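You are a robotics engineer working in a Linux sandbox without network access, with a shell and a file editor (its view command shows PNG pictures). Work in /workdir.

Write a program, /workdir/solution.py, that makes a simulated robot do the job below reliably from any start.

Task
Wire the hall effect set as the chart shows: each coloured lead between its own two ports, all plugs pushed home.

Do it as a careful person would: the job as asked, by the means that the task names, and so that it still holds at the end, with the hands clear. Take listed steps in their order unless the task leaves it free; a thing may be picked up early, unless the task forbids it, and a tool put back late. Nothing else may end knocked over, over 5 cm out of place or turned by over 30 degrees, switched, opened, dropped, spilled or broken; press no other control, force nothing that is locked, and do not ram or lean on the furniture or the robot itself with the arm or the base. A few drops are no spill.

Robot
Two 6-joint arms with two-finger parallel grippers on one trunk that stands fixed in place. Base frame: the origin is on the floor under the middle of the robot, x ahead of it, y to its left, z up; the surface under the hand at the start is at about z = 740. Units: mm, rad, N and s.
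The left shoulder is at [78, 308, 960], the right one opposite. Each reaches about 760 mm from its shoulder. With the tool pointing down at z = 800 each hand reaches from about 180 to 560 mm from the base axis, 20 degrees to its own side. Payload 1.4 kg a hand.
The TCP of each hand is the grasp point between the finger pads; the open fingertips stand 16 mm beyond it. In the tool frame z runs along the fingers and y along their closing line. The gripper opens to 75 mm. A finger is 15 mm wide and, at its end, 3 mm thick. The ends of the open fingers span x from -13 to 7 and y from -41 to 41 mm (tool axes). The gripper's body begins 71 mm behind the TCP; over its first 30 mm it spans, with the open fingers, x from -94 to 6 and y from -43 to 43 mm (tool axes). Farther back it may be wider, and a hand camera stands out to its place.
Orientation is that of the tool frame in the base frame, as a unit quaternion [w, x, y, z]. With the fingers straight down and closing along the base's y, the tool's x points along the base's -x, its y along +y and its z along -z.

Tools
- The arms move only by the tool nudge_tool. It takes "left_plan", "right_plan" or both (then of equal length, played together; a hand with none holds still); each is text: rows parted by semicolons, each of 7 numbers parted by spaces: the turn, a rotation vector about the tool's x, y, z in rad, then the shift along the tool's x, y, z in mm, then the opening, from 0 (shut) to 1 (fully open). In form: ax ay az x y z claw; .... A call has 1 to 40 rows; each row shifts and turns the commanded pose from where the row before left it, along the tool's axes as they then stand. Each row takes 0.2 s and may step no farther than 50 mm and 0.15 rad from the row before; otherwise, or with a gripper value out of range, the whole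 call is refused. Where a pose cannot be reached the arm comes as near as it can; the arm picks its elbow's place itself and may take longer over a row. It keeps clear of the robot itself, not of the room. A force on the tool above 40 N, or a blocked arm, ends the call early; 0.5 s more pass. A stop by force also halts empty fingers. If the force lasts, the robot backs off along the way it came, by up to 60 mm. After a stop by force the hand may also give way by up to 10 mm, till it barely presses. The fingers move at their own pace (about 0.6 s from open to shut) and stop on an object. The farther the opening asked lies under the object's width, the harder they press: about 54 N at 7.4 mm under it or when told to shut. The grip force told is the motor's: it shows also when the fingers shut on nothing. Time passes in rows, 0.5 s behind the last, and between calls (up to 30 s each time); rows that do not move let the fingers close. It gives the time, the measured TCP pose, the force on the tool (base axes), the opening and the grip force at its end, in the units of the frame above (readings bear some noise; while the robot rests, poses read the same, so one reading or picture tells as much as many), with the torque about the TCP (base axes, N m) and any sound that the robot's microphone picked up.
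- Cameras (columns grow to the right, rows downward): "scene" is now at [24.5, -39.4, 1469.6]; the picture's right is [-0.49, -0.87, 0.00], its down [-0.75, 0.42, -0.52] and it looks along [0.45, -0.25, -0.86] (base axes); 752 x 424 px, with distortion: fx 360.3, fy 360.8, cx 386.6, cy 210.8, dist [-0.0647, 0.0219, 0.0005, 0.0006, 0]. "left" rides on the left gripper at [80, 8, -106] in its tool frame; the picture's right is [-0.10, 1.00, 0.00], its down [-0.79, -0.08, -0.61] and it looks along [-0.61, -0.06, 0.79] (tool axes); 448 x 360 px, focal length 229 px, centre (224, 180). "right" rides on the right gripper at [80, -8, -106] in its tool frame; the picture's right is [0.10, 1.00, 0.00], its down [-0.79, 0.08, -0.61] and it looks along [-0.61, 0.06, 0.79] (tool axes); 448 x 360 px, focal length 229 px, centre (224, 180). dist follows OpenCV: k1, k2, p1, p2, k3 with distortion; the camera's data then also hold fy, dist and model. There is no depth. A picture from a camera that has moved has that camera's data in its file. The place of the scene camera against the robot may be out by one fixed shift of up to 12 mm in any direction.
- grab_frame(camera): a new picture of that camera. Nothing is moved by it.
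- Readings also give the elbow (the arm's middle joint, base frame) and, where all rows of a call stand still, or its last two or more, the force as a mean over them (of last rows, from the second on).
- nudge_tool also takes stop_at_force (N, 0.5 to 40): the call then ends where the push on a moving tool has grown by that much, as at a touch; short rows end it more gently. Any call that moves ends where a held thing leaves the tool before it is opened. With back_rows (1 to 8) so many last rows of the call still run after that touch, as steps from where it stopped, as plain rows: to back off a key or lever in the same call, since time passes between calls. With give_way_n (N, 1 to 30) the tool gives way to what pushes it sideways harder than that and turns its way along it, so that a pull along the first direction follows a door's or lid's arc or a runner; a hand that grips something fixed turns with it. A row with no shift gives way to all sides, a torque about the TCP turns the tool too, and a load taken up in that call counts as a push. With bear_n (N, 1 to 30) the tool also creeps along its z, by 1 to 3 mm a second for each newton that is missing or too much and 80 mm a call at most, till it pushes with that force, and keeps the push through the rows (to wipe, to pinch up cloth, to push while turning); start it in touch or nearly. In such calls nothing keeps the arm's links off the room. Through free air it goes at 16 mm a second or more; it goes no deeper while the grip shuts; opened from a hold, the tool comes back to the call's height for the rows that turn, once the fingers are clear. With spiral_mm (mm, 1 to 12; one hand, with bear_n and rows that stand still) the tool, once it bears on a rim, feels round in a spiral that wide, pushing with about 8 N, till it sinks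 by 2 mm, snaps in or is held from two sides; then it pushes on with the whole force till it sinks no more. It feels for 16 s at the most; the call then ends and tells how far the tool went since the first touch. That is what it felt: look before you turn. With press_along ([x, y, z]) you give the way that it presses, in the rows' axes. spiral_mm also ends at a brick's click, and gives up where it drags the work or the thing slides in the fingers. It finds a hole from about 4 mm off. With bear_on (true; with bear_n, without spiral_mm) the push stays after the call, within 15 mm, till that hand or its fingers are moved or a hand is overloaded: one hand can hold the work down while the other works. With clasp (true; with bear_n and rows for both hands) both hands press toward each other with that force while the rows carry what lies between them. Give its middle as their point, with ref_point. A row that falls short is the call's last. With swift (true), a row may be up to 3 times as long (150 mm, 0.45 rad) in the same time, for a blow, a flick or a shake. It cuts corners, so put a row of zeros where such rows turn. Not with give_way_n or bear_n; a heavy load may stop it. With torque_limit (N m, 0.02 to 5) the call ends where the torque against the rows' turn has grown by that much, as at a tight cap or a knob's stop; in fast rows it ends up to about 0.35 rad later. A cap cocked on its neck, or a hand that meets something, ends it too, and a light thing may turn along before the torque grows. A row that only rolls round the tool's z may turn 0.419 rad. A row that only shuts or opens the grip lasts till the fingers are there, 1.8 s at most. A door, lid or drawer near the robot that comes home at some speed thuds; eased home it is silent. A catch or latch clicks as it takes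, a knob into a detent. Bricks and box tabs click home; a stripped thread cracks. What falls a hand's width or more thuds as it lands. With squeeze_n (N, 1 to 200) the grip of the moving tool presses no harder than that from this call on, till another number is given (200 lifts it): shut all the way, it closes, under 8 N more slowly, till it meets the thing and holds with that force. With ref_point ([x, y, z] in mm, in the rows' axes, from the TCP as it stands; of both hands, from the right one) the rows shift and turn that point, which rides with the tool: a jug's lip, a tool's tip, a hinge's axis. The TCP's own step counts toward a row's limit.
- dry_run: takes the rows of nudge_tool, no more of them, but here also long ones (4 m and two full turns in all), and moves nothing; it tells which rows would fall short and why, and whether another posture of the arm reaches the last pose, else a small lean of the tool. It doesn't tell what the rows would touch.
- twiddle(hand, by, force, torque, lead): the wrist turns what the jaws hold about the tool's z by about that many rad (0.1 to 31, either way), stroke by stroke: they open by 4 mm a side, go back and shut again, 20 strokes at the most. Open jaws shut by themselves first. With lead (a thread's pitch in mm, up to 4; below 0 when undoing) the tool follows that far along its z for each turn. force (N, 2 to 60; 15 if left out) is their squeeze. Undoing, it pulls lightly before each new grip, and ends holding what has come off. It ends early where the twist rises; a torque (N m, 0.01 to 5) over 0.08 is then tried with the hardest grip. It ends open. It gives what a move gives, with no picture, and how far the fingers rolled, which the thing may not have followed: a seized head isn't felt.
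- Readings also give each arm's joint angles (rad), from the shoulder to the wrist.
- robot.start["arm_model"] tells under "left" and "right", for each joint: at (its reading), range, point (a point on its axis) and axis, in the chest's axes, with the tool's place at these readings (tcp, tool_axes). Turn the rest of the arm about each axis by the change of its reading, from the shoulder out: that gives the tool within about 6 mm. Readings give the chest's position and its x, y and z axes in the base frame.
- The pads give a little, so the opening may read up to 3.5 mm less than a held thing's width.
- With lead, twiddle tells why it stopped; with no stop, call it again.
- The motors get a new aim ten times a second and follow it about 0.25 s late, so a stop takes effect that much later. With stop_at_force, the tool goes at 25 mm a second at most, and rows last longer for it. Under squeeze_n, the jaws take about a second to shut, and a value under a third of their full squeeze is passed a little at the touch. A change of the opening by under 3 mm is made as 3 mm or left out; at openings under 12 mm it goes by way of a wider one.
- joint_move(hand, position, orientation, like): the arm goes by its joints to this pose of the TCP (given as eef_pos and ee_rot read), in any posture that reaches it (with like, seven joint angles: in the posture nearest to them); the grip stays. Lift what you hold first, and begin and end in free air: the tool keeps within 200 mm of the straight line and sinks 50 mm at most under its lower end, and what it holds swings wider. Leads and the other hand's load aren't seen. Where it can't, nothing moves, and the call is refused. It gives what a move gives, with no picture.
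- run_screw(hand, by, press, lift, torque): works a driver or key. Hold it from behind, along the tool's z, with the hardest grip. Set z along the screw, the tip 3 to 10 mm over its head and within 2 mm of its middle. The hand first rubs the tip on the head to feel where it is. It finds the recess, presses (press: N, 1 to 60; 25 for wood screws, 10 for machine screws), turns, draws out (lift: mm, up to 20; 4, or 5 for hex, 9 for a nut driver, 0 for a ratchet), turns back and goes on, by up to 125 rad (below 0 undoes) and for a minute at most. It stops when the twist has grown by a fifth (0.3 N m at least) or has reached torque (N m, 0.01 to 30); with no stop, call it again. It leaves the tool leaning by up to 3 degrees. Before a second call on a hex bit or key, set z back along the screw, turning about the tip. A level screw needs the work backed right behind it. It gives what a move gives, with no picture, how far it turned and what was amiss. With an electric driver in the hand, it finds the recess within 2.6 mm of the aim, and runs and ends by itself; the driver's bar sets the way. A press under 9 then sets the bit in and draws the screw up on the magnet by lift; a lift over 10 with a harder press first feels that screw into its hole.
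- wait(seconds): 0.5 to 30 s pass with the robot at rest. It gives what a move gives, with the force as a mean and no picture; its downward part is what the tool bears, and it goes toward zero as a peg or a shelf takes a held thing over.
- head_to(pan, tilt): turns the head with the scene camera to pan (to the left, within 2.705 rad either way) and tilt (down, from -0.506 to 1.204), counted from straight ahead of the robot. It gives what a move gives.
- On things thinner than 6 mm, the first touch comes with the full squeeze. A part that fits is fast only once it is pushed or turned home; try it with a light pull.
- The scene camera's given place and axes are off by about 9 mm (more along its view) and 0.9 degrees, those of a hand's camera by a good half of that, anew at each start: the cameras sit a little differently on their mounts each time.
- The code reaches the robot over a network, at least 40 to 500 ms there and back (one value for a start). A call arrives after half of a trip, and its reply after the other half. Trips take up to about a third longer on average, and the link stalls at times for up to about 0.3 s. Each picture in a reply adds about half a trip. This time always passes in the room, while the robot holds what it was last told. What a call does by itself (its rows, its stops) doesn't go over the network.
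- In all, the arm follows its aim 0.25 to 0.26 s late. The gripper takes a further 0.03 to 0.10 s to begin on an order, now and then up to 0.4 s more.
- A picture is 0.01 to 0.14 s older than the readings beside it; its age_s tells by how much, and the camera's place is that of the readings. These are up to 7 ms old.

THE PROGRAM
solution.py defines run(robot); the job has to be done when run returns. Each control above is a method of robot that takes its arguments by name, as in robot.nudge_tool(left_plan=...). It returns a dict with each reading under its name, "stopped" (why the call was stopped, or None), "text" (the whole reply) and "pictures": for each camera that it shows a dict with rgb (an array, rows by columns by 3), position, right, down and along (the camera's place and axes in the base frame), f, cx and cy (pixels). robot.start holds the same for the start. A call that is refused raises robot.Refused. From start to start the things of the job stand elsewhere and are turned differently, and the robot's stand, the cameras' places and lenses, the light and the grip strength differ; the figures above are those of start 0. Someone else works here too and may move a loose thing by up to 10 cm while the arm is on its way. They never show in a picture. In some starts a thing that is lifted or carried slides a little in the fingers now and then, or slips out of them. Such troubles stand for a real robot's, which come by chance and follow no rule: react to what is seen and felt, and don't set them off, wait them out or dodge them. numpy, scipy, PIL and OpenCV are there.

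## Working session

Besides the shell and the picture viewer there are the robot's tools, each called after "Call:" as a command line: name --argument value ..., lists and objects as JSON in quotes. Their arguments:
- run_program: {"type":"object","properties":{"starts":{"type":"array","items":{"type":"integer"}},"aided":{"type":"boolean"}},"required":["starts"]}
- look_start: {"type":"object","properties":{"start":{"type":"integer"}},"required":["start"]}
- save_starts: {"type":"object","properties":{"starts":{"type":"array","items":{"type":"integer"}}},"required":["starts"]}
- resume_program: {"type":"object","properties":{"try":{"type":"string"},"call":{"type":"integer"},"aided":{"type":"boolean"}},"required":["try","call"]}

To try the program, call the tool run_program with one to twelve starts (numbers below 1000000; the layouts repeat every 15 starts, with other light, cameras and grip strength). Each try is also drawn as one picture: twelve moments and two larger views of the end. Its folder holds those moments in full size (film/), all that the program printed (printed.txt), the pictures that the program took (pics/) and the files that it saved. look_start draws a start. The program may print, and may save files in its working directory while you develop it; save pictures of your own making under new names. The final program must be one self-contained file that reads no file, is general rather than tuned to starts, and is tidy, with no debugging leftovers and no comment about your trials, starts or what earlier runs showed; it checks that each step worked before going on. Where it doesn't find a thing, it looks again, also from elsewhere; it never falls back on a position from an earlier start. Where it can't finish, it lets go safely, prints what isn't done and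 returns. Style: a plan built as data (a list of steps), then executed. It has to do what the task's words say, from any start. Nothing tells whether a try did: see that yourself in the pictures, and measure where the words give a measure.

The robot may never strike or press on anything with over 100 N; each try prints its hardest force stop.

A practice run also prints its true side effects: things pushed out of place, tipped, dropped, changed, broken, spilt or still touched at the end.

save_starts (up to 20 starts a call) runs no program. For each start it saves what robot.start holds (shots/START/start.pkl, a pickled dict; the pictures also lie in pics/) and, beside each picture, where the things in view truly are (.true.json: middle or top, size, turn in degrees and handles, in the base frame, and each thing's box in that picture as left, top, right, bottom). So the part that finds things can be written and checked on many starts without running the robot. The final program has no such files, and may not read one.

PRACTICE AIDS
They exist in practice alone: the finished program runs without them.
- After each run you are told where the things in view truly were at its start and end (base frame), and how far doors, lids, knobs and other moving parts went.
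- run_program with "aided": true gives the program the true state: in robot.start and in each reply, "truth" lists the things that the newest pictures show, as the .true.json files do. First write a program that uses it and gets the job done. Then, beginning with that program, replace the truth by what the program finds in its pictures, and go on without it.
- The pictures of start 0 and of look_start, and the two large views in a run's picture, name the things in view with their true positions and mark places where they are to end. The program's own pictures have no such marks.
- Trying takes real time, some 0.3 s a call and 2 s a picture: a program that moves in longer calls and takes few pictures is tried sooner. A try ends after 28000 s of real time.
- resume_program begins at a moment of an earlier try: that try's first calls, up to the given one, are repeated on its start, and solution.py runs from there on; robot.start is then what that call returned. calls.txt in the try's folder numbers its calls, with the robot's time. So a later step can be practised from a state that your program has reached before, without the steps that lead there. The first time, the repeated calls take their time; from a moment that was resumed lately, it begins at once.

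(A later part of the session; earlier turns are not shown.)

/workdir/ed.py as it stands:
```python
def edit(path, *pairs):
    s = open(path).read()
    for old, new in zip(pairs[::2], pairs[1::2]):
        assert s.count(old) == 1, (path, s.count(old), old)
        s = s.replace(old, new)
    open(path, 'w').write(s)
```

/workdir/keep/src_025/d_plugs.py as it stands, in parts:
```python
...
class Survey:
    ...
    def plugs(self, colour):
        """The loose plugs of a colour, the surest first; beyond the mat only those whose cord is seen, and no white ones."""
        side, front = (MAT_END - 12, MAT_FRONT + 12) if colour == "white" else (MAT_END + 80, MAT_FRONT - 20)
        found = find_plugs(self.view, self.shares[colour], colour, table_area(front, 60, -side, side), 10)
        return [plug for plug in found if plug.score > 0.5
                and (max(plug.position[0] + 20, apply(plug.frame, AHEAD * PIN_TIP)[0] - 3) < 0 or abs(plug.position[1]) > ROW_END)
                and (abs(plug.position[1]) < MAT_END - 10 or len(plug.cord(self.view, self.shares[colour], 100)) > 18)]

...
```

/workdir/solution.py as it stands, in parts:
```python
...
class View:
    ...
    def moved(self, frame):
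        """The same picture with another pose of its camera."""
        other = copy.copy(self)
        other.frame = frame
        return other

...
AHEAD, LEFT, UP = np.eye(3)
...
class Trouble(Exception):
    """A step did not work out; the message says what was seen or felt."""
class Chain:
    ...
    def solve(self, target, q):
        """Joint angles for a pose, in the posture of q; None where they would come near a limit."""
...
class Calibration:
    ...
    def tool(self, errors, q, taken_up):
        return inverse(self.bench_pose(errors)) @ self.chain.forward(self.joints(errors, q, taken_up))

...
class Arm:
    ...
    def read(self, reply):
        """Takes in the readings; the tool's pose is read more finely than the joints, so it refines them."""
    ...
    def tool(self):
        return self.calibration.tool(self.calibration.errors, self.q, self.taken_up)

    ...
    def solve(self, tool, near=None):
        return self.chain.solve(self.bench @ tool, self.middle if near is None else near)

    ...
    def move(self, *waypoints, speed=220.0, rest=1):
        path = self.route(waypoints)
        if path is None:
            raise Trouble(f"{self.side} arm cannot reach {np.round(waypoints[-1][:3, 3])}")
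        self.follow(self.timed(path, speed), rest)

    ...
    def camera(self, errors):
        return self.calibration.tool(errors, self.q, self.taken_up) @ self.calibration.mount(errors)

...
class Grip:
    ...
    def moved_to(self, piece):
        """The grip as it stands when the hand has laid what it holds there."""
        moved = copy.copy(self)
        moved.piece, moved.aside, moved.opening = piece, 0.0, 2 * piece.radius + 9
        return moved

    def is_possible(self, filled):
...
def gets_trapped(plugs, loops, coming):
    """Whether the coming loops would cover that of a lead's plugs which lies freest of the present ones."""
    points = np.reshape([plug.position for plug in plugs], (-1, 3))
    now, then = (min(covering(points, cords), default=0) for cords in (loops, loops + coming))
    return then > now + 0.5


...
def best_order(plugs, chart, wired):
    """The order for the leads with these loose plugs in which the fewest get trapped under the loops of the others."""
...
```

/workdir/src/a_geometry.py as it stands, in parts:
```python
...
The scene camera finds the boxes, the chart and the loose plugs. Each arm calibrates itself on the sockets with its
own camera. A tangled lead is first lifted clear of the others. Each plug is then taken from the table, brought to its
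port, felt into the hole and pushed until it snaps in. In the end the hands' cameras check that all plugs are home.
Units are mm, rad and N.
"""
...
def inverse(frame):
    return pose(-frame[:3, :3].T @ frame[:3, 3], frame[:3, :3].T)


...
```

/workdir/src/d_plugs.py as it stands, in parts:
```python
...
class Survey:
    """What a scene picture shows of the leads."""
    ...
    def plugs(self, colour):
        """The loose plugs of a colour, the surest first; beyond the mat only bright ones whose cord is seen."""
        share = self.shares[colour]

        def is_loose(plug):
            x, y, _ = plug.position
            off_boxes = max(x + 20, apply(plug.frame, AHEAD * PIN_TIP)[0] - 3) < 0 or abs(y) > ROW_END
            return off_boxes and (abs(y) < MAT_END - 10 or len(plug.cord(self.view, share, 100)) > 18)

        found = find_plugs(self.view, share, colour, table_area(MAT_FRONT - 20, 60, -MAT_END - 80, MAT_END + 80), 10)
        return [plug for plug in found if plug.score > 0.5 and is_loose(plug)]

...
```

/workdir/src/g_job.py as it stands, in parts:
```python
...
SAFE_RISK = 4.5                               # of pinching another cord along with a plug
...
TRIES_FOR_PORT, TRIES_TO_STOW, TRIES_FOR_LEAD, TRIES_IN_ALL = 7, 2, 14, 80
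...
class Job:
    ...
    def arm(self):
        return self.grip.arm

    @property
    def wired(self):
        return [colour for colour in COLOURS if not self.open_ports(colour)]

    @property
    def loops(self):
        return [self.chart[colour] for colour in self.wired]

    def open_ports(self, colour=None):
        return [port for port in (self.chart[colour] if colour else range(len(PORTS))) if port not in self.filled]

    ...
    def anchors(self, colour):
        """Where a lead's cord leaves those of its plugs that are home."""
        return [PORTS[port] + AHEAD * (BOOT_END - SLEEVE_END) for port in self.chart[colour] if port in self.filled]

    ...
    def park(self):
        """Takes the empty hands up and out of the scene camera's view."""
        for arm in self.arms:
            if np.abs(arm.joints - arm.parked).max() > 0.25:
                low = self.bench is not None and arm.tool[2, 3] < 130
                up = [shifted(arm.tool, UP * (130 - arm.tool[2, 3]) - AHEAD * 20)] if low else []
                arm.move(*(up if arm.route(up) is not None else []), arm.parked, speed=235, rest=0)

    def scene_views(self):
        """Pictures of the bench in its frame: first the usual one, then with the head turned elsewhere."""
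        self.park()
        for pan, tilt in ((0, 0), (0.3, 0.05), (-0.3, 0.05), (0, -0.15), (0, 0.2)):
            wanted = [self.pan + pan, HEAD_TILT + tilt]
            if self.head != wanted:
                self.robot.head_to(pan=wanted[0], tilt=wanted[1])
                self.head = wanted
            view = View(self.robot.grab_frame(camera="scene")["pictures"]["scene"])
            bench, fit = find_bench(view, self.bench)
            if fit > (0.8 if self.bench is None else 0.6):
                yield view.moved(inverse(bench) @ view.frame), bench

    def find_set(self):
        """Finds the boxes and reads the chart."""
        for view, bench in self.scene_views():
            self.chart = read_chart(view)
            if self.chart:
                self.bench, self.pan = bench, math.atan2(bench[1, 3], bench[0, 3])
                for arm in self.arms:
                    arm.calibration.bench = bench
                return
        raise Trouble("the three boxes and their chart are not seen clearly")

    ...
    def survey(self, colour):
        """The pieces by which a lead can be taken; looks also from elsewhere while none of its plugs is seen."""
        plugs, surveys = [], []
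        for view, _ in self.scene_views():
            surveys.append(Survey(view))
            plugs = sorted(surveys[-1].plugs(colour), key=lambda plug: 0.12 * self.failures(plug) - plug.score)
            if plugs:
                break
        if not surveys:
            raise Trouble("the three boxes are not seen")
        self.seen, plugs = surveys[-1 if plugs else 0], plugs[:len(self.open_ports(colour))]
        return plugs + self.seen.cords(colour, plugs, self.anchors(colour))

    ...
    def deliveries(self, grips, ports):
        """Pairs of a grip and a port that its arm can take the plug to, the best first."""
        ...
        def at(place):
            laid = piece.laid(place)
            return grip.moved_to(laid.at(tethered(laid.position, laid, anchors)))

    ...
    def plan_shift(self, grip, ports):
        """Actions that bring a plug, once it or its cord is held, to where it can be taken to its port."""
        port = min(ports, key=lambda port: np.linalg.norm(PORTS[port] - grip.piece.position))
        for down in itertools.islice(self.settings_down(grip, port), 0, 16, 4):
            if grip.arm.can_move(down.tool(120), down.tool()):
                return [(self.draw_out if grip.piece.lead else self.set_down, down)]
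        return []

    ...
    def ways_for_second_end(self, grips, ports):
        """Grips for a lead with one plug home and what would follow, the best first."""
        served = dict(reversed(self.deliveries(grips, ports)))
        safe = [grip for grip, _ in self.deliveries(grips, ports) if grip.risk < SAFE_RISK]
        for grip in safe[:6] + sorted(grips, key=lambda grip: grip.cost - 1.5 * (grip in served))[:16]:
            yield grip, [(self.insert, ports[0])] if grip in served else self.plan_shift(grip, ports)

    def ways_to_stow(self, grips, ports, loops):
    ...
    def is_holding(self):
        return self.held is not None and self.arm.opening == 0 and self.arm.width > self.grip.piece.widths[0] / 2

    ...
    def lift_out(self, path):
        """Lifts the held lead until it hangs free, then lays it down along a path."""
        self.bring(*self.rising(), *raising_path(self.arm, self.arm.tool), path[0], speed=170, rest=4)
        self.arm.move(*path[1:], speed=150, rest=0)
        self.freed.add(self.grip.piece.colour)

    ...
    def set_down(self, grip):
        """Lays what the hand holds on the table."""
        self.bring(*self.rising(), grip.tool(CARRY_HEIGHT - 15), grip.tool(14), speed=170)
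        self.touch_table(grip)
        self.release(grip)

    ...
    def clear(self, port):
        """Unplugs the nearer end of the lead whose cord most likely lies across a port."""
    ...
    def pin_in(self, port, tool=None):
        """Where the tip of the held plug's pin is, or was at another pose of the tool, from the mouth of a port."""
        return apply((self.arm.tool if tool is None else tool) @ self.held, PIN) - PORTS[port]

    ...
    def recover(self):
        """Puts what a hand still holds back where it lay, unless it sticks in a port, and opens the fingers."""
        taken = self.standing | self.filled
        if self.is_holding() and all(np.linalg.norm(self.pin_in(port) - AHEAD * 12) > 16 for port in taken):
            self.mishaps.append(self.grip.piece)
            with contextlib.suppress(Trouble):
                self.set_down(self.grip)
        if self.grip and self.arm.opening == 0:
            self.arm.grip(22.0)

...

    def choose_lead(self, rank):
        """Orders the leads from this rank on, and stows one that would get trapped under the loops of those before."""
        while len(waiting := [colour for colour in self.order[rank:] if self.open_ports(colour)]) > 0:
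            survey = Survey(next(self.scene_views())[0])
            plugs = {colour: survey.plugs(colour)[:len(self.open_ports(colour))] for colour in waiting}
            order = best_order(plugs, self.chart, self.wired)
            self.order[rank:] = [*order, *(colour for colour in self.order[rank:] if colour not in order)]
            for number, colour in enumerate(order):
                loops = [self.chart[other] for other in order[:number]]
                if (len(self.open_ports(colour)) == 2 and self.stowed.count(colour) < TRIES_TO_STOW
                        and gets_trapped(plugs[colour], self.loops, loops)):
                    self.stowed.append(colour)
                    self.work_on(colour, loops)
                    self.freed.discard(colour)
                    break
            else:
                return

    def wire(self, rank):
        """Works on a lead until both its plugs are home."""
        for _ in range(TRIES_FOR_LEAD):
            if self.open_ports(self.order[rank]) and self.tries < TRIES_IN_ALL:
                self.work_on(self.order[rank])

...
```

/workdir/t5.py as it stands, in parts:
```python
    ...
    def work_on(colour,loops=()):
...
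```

```bash
cd /workdir && awk '/pick right green/{f=1} f' runs/038_start113/printed.txt | cut -c1-170 | sed -n 1,42p; echo; awk '/pick right green/{f=1} f' runs/038_start116/printed.txt | cut -c1-170 | sed -n 1,26p; cat pl.py
```

```text
[346 #211] pick right green plug at -134, -294, turned -9 tilt 0.5 back False cost 1.5
[359 #218] lift_out [-154.47  132.59  465.  ]
green lead: right arm cannot reach [-198.  247.  175.]
[368 #220] set_down right green plug at -130, -299, turned -7 tilt 0.5 back False cost 1.5
[381 #229] pick right green plug at -213, 37, turned 78 tilt 0.5 back False cost 1.0
[396 #236] lift_out [-156.56  184.91  465.  ]
[407 #239] insert 3
    astray #242 right now [-0.  0.  2.]
    try SHIELD #241 fit 0.65 pitch -0 pin [-0.1  0.1 -0.1] sock 2 roll 0.4 touch [1.6 1.8 3.3]  3:1.3 11:2.3 13W:11.4 IN
    home 14:12.3 17:17.0! 20:19.1!
[442 #261] pick right green plug at -194, 167, turned 114 tilt 0.5 back False cost 1.3
green lead: the green plug at -197, 166, turned 114 lies too close to another cord
[458 #267] pick right green plug at -194, 167, turned 114 tilt 0.5 back False cost 6.3
green lead: the green plug at -197, 167, turned 114 lies too close to another cord
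[473 #273] pick right green cord at -164, 72, turned 63 tilt 0.25 back False cost 8.8 lead 110 plug [-118.  160.]
    held risk 0.6 width 2.4
[487 #280] draw_out right green cord at -247, 164, turned 26 tilt 0.25 back False cost 8.8 lead 110 plug [-158.  207.]
    astray #281 right now [ 23.  -0. -22.]
green lead: the hand is held back by 32 mm
[492 #283] set_down right green cord at -172, 76, turned 74 tilt 0.25 back False cost 9.1 lead 110 plug [-145.  171.]
[505 #294] pick left green plug at -193, 174, turned 120 tilt 0.5 back True cost 12.4
[520 #301] set_down left green plug at -169, 210, turned 57 tilt 0.5 back True cost 12.4
[536 #312] pick right green plug at -159, 219, turned 83 tilt 0.6 back False cost 1.6
    astray #313 right now [-1.  2. -2.]
green lead: the green plug at -160, 224, turned 86 lies too close to another cord
[553 #320] pick right green plug at -160, 219, turned 84 tilt 0.6 back False cost 6.6
    astray #323 right now [1. 3. 7.]
green lead: the fingers closed to 1.1 mm on the green plug at -161, 194, turned 80
[576 #334] pick right green plug at -159, 218, turned 84 tilt 0.6 back False cost 11.6
green lead: the green plug at -159, 218, turned 85 lies too close to another cord
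[584 #336] start_over 3
    astray #339 left now [ 1. -2. -4.]
    348 heard: pop
    pull -7:14.5 -9:14.1 -12:11.9 -15:-86.4 OUT 
[616 #350] lift_out [-99.08 327.5  465.  ]
[627 #353] insert 3
    try SHIELD #355 fit 0.58 pitch 0 pin [-1.8 -0.8 -2.1] sock 2 roll 0.0 touch [-1.6 -0.2 -2. ]  3:-2.6 11:-3.2 miss
    try SHIELD #362 fit 0.58 pitch 1 pin [-1.1 -0.4 -1.8] sock 2 roll 0.0 touch [ 2.1 -0.4  2.1]  3:2.0 11:7.5 IN
    home 14:10.1 17:14.0! 20:13.1!
[664 #377] pick left green plug at -172, 308, turned 81 tilt 0.5 back False cost 1.6
[677 #384] insert 0
    try GUARD #387 fit 0.50 pitch -1 pin [-0.3 -0.2 -1. ] sock 0 roll 0.0 touch [-0.1 -1.1 -0.9]  3:-0.9 11:6.0 IN

[521 #263] pick right green plug at -189, -222, turned -12 tilt 0.5 back False cost 0.8
[539 #270] lift_out [-149.28  250.08  465.  ]
[552 #273] insert 3
    astray #276 right now [-0. -0.  1.]
    try SHIELD #275 fit 0.55 pitch -0 pin [-0.1  0.1 -0.3] sock 1 roll 0.2 touch [2.1 0.9 1.1]  3:4.0 11:9.5 IN
    home 14:14.5! 17:15.4!
[583 #290] pick right green plug at -178, 202, turned 86 tilt 0.7 back False cost 4.3
green lead: the green plug at -177, 203, turned 90 lies too close to another cord
[596 #296] pick right green cord at -178, 142, turned 89 tilt 0.25 back False cost 7.4 lead 60 plug [-178.  196.]
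green lead: the green cord at -177, 142, turned 95 lies too close to another cord
[611 #301] pick right green plug at -178, 201, turned 85 tilt 0.7 back False cost 9.3
green lead: the green plug at -177, 203, turned 90 lies too close to another cord
[625 #307] pick right green cord at -170, 94, turned 101 tilt 0.25 back False cost 8.1 lead 110 plug [-188.  191.]
green lead: the fingers closed to 4.9 mm on the green cord at -170, 94, turned 101
[653 #317] pick left green plug at -163, 62, turned -84 tilt 0.5 back False cost 1.6
green lead: the green plug at -163, 62, turned -84 is not there
[667 #323] pick right green cord at -181, 142, turned 96 tilt 0.25 back False cost 12.7 lead 60 plug [-187.  195.]
green lead: the green cord at -178, 142, turned 96 lies too close to another cord
[676 #325] start_over 3
    334 heard: pop
    pull -7:16.4 -9:13.3 -12:-63.5 OUT 
[705 #336] lift_out [-79.08 307.05 465.  ]
[717 #339] insert 3
    try SHIELD #341 fit 0.63 pitch 3 pin [-1.  -0.1 -1.5] sock 1 roll 0.0 touch [ 0.8  1.2 -0.8]  3:0.6 11:10.3 IN
    home 14:16.1! 17:16.5!
[744 #354] pick left green plug at -165, 320, turned 41 tilt 0.5 back False cost 1.2
# pl.py 035_105 lo hi [cols] [every]: plan views of all scene pictures between two calls
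from pv import *
import re
run=sys.argv[1]; lo,hi=int(sys.argv[2]),int(sys.argv[3]); cols=int(sys.argv[4]) if len(sys.argv)>4 else 3
every=int(sys.argv[5]) if len(sys.argv)>5 else 1
r,s=run.split('_'); ns=sorted(int(os.path.basename(p).split('_')[0]) for p in glob.glob(f'runs/{r}_start{s}/pics/*_scene.png'))
ns=[n for i,n in enumerate(ns) if lo<=n<=hi and (i==0 or n-ns[i-1]>3)][::every]; print(ns)
ims=[]
for n in ns[:15]:
    v,B=scene(run,n); px,to=plan(v,0.8,60,-330,390); im=bgr(sample(v.rgb,px)); cv2.putText(im,str(n),(2,14),0,.5,(0,255,255),1); ims.append(im)
mont(ims,cols,'v/a.png')
```

```bash
cd /workdir && python3 pl.py 038_113 205 380 3 && cp v/a.png v/b.png && python3 pl.py 038_116 255 360 3
```

```text
[213, 242, 262, 296, 302, 308, 328, 348, 357, 370, 377]
[274, 298, 329, 334, 340, 345, 356]
```

View /workdir/v/a.png

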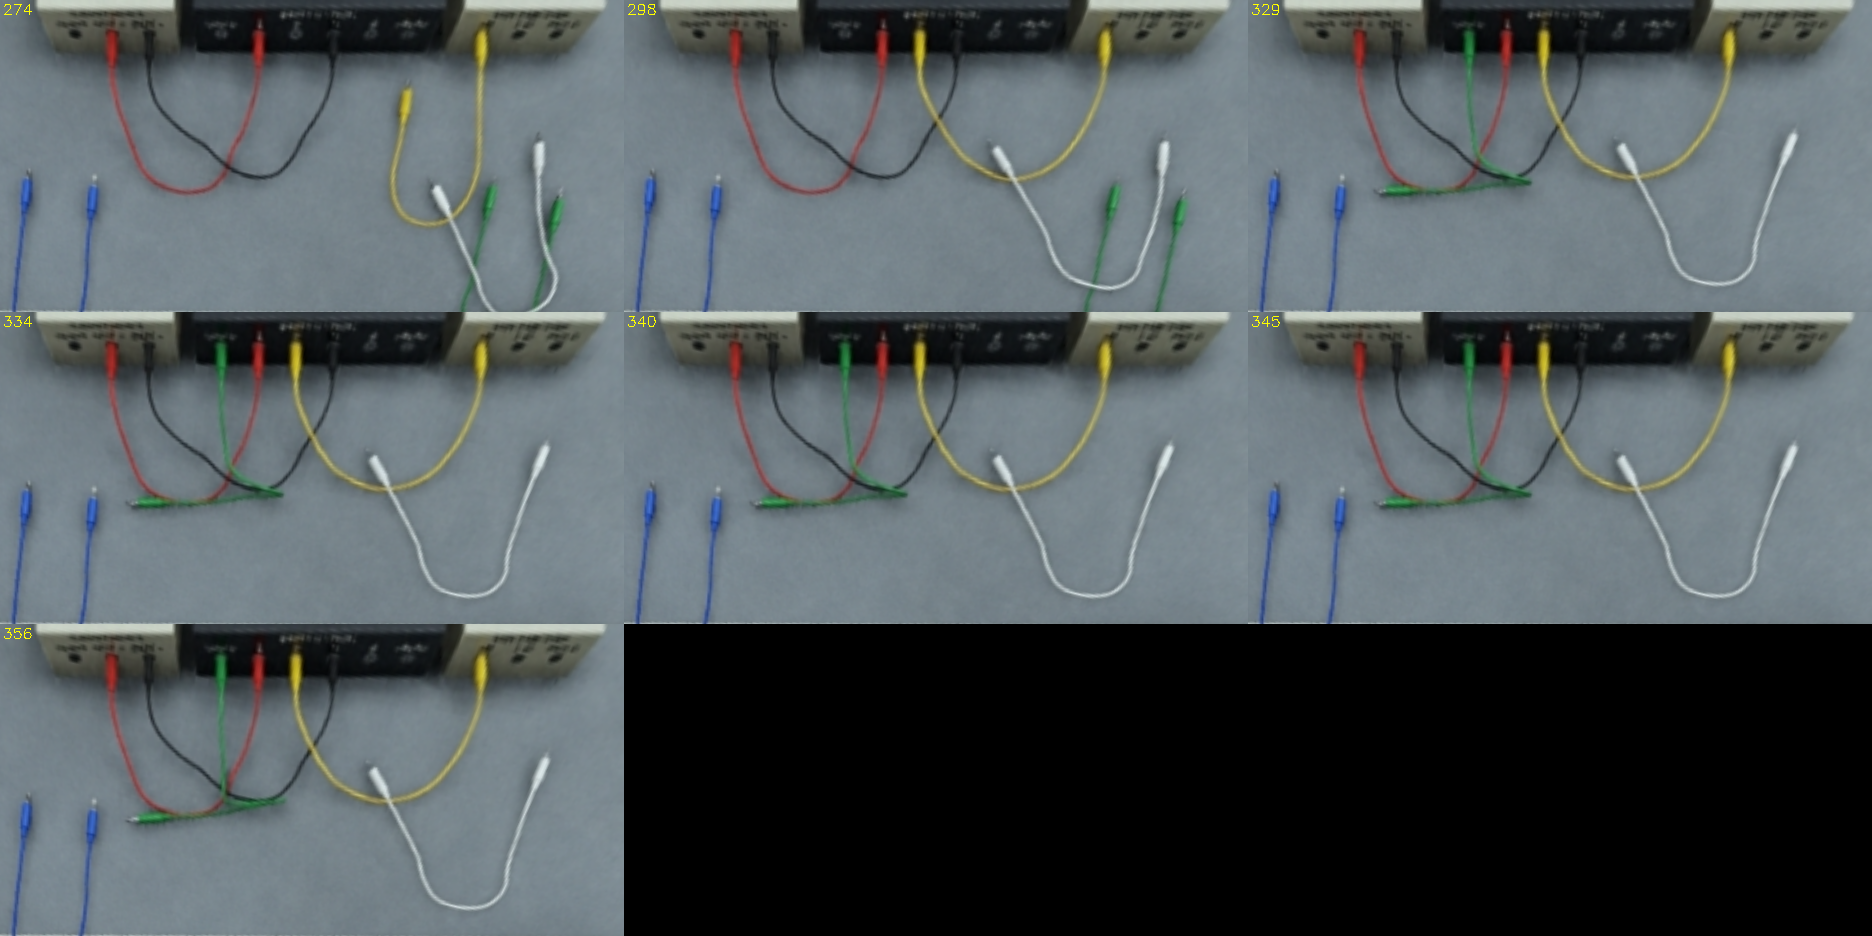

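```bash
cd /workdir && cat > e_tmp.py <<'EOF'
from ed import edit
p = 'src/g_job.py'
s = open(p).read()
a, b = s.index('    def choose_lead(self, rank):'), s.index('    def wire(self, rank):')
s = s[:a] + '''    def reorder(self, rank):
        """Sorts the leads from this rank on; gives those that are still to be wired, with their loose plugs."""
        waiting = [colour for colour in self.order[rank:] if self.open_ports(colour)]
        if not waiting:
            return []
        survey = Survey(next(self.scene_views())[0])
        plugs = {colour: survey.plugs(colour)[:len(self.open_ports(colour))] for colour in waiting}
        order = best_order(plugs, self.chart, self.wired)
        self.order[rank:] = [*order, *(colour for colour in self.order[rank:] if colour not in order)]
        return [(colour, plugs[colour]) for colour in order]

    def choose_lead(self, rank):
        """Settles which lead comes next, and first stows any that would get trapped under the coming loops."""
        coming = []
        for colour, plugs in self.reorder(rank):
            may_move = not self.anchors(colour) and self.stowed.count(colour) < TRIES_TO_STOW
            if may_move and gets_trapped(plugs, self.loops, coming):
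                self.stowed.append(colour)
                self.work_on(colour, coming)
                self.freed.discard(colour)
                return self.choose_lead(rank)
            coming.append(self.chart[colour])

''' + s[b:]
open(p, 'w').write(s)
edit(p,
'''        self.park()
        for pan, tilt in ((0, 0), (0.3, 0.05)''', '''        self.park()
        is_seen = False
        for pan, tilt in ((0, 0), (0.3, 0.05)''',
'''                yield view.moved(inverse(bench) @ view.frame), bench
''', '''                is_seen = True
                yield view.moved(inverse(bench) @ view.frame), bench
        if not is_seen:
            raise Trouble("the three boxes are not seen")
''',
'raise Trouble("the three boxes and their chart are not seen clearly")', 'raise Trouble("the chart is not seen clearly")',
'''        if not surveys:
            raise Trouble("the three boxes are not seen")
''', '',
'''        served = dict(reversed(self.deliveries(grips, ports)))
        safe = [grip for grip, _ in self.deliveries(grips, ports) if grip.risk < SAFE_RISK]
        for grip in safe[:6] + sorted(grips, key=lambda grip: grip.cost - 1.5 * (grip in served))[:16]:
            yield grip, [(self.insert, ports[0])] if grip in served else self.plan_shift(grip, ports)
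''', '''        direct = [grip for grip, _ in self.deliveries(grips, ports)]
        safe = [grip for grip in direct if grip.risk < SAFE_RISK]
        for grip in safe[:6] + sorted(grips, key=lambda grip: grip.cost - 1.5 * (grip in direct))[:16]:
            yield grip, [(self.insert, ports[0])] if grip in direct else self.plan_shift(grip, ports)
''',
'''        self.arm.move(*path[1:], speed=150, rest=0)
''', '''        self.arm.move(*(tool for tool in path if self.arm.solve(tool) is not None), speed=150, rest=0)
''',
'''        """Puts what a hand still holds back where it lay, unless it sticks in a port, and opens the fingers."""
        taken = self.standing | self.filled
        if self.is_holding() and all(np.linalg.norm(self.pin_in(port) - AHEAD * 12) > 16 for port in taken):
            self.mishaps.append(self.grip.piece)
            with contextlib.suppress(Trouble):
                self.set_down(self.grip)
''', '''        """Opens the fingers; what they hold, unless it sticks in a port, is first put back or else straight down."""
        taken = self.standing | self.filled
        if self.is_holding() and all(np.linalg.norm(self.pin_in(port) - AHEAD * 12) > 16 for port in taken):
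            self.mishaps.append(self.grip.piece)
            with contextlib.suppress(Trouble):
                self.set_down(self.grip)
            below = self.grip.moved_to(self.grip.piece.at(self.arm.tool[:3, 3]))
            if self.is_holding() and below.is_possible(self.filled):
                with contextlib.suppress(Trouble):
                    self.set_down(below)
''',
'''    def wired(self):
        return''', '''    def wired(self):
        """The leads with both plugs home."""
        return''',
'''    def loops(self):
        return''', '''    def loops(self):
        """The pairs of ports between which a cord lies over the table."""
        return''')
edit('src/d_plugs.py', 'beyond the mat only bright ones whose cord is seen', 'beyond the mat only those whose cord is seen')
edit('src/a_geometry.py', '''own camera. A tangled lead is first lifted clear of the others. Each plug is then taken from the table, brought to its
port, felt into the hole and pushed until it snaps in. In the end the hands' cameras check that all plugs are home.
Units are mm, rad and N.''', '''own camera. The leads are taken in an order that traps none under the cords of the others, and a far or tangled one is
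first lifted clear. Each plug is then taken from the table, brought to its port, felt into the hole and pushed until
it snaps in. In the end the hands' cameras check that all plugs are home. Units are mm, rad and N.''')
EOF
python3 e_tmp.py; rm e_tmp.py; cat src/*.py > solution.py; python3 -m py_compile solution.py; awk 'length > 120 {print FILENAME": "FNR}' src/*.py; python3 t5.py 035_105 035_106 035_110 | cut -c1-200; grep -n "def lift_out" -A6 src/g_job.py; python3 -m pyflakes solution.py 2>&1 | head
```

```text
035_105 | 0 | [ 572. -106.] | ['re', 'bl', 'ye', 'bl', 'gr', 'wh'] | white right [-125.  115.] back False risk 1.1 tail~[ -77. -276.] down [-147. -345.] 0.0 cov 0.0 1s
035_106 | 1 | [514. -70.] | ['bl', 'ye', 'bl', 'wh', 're', 'gr'] | white right [-98.  25.] back False risk 0.7 tail~[ -78. -224.] down [-134. -345.] 0.0 cov 0.0 1s
035_110 | 5 | [ 548. -126.] | ['wh', 're', 'bl', 'ye', 'gr', 'bl']
361:    def lift_out(self, path):
362-        """Lifts the held lead until it hangs free, then lays it down along a path."""
363-        self.bring(*self.rising(), *raising_path(self.arm, self.arm.tool), path[0], speed=170, rest=4)
364-        self.arm.move(*(tool for tool in path if self.arm.solve(tool) is not None), speed=150, rest=0)
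365-        self.freed.add(self.grip.piece.colour)
366-
367-    def draw_out(self, grip):
python3.13: No module named pyflakes
```

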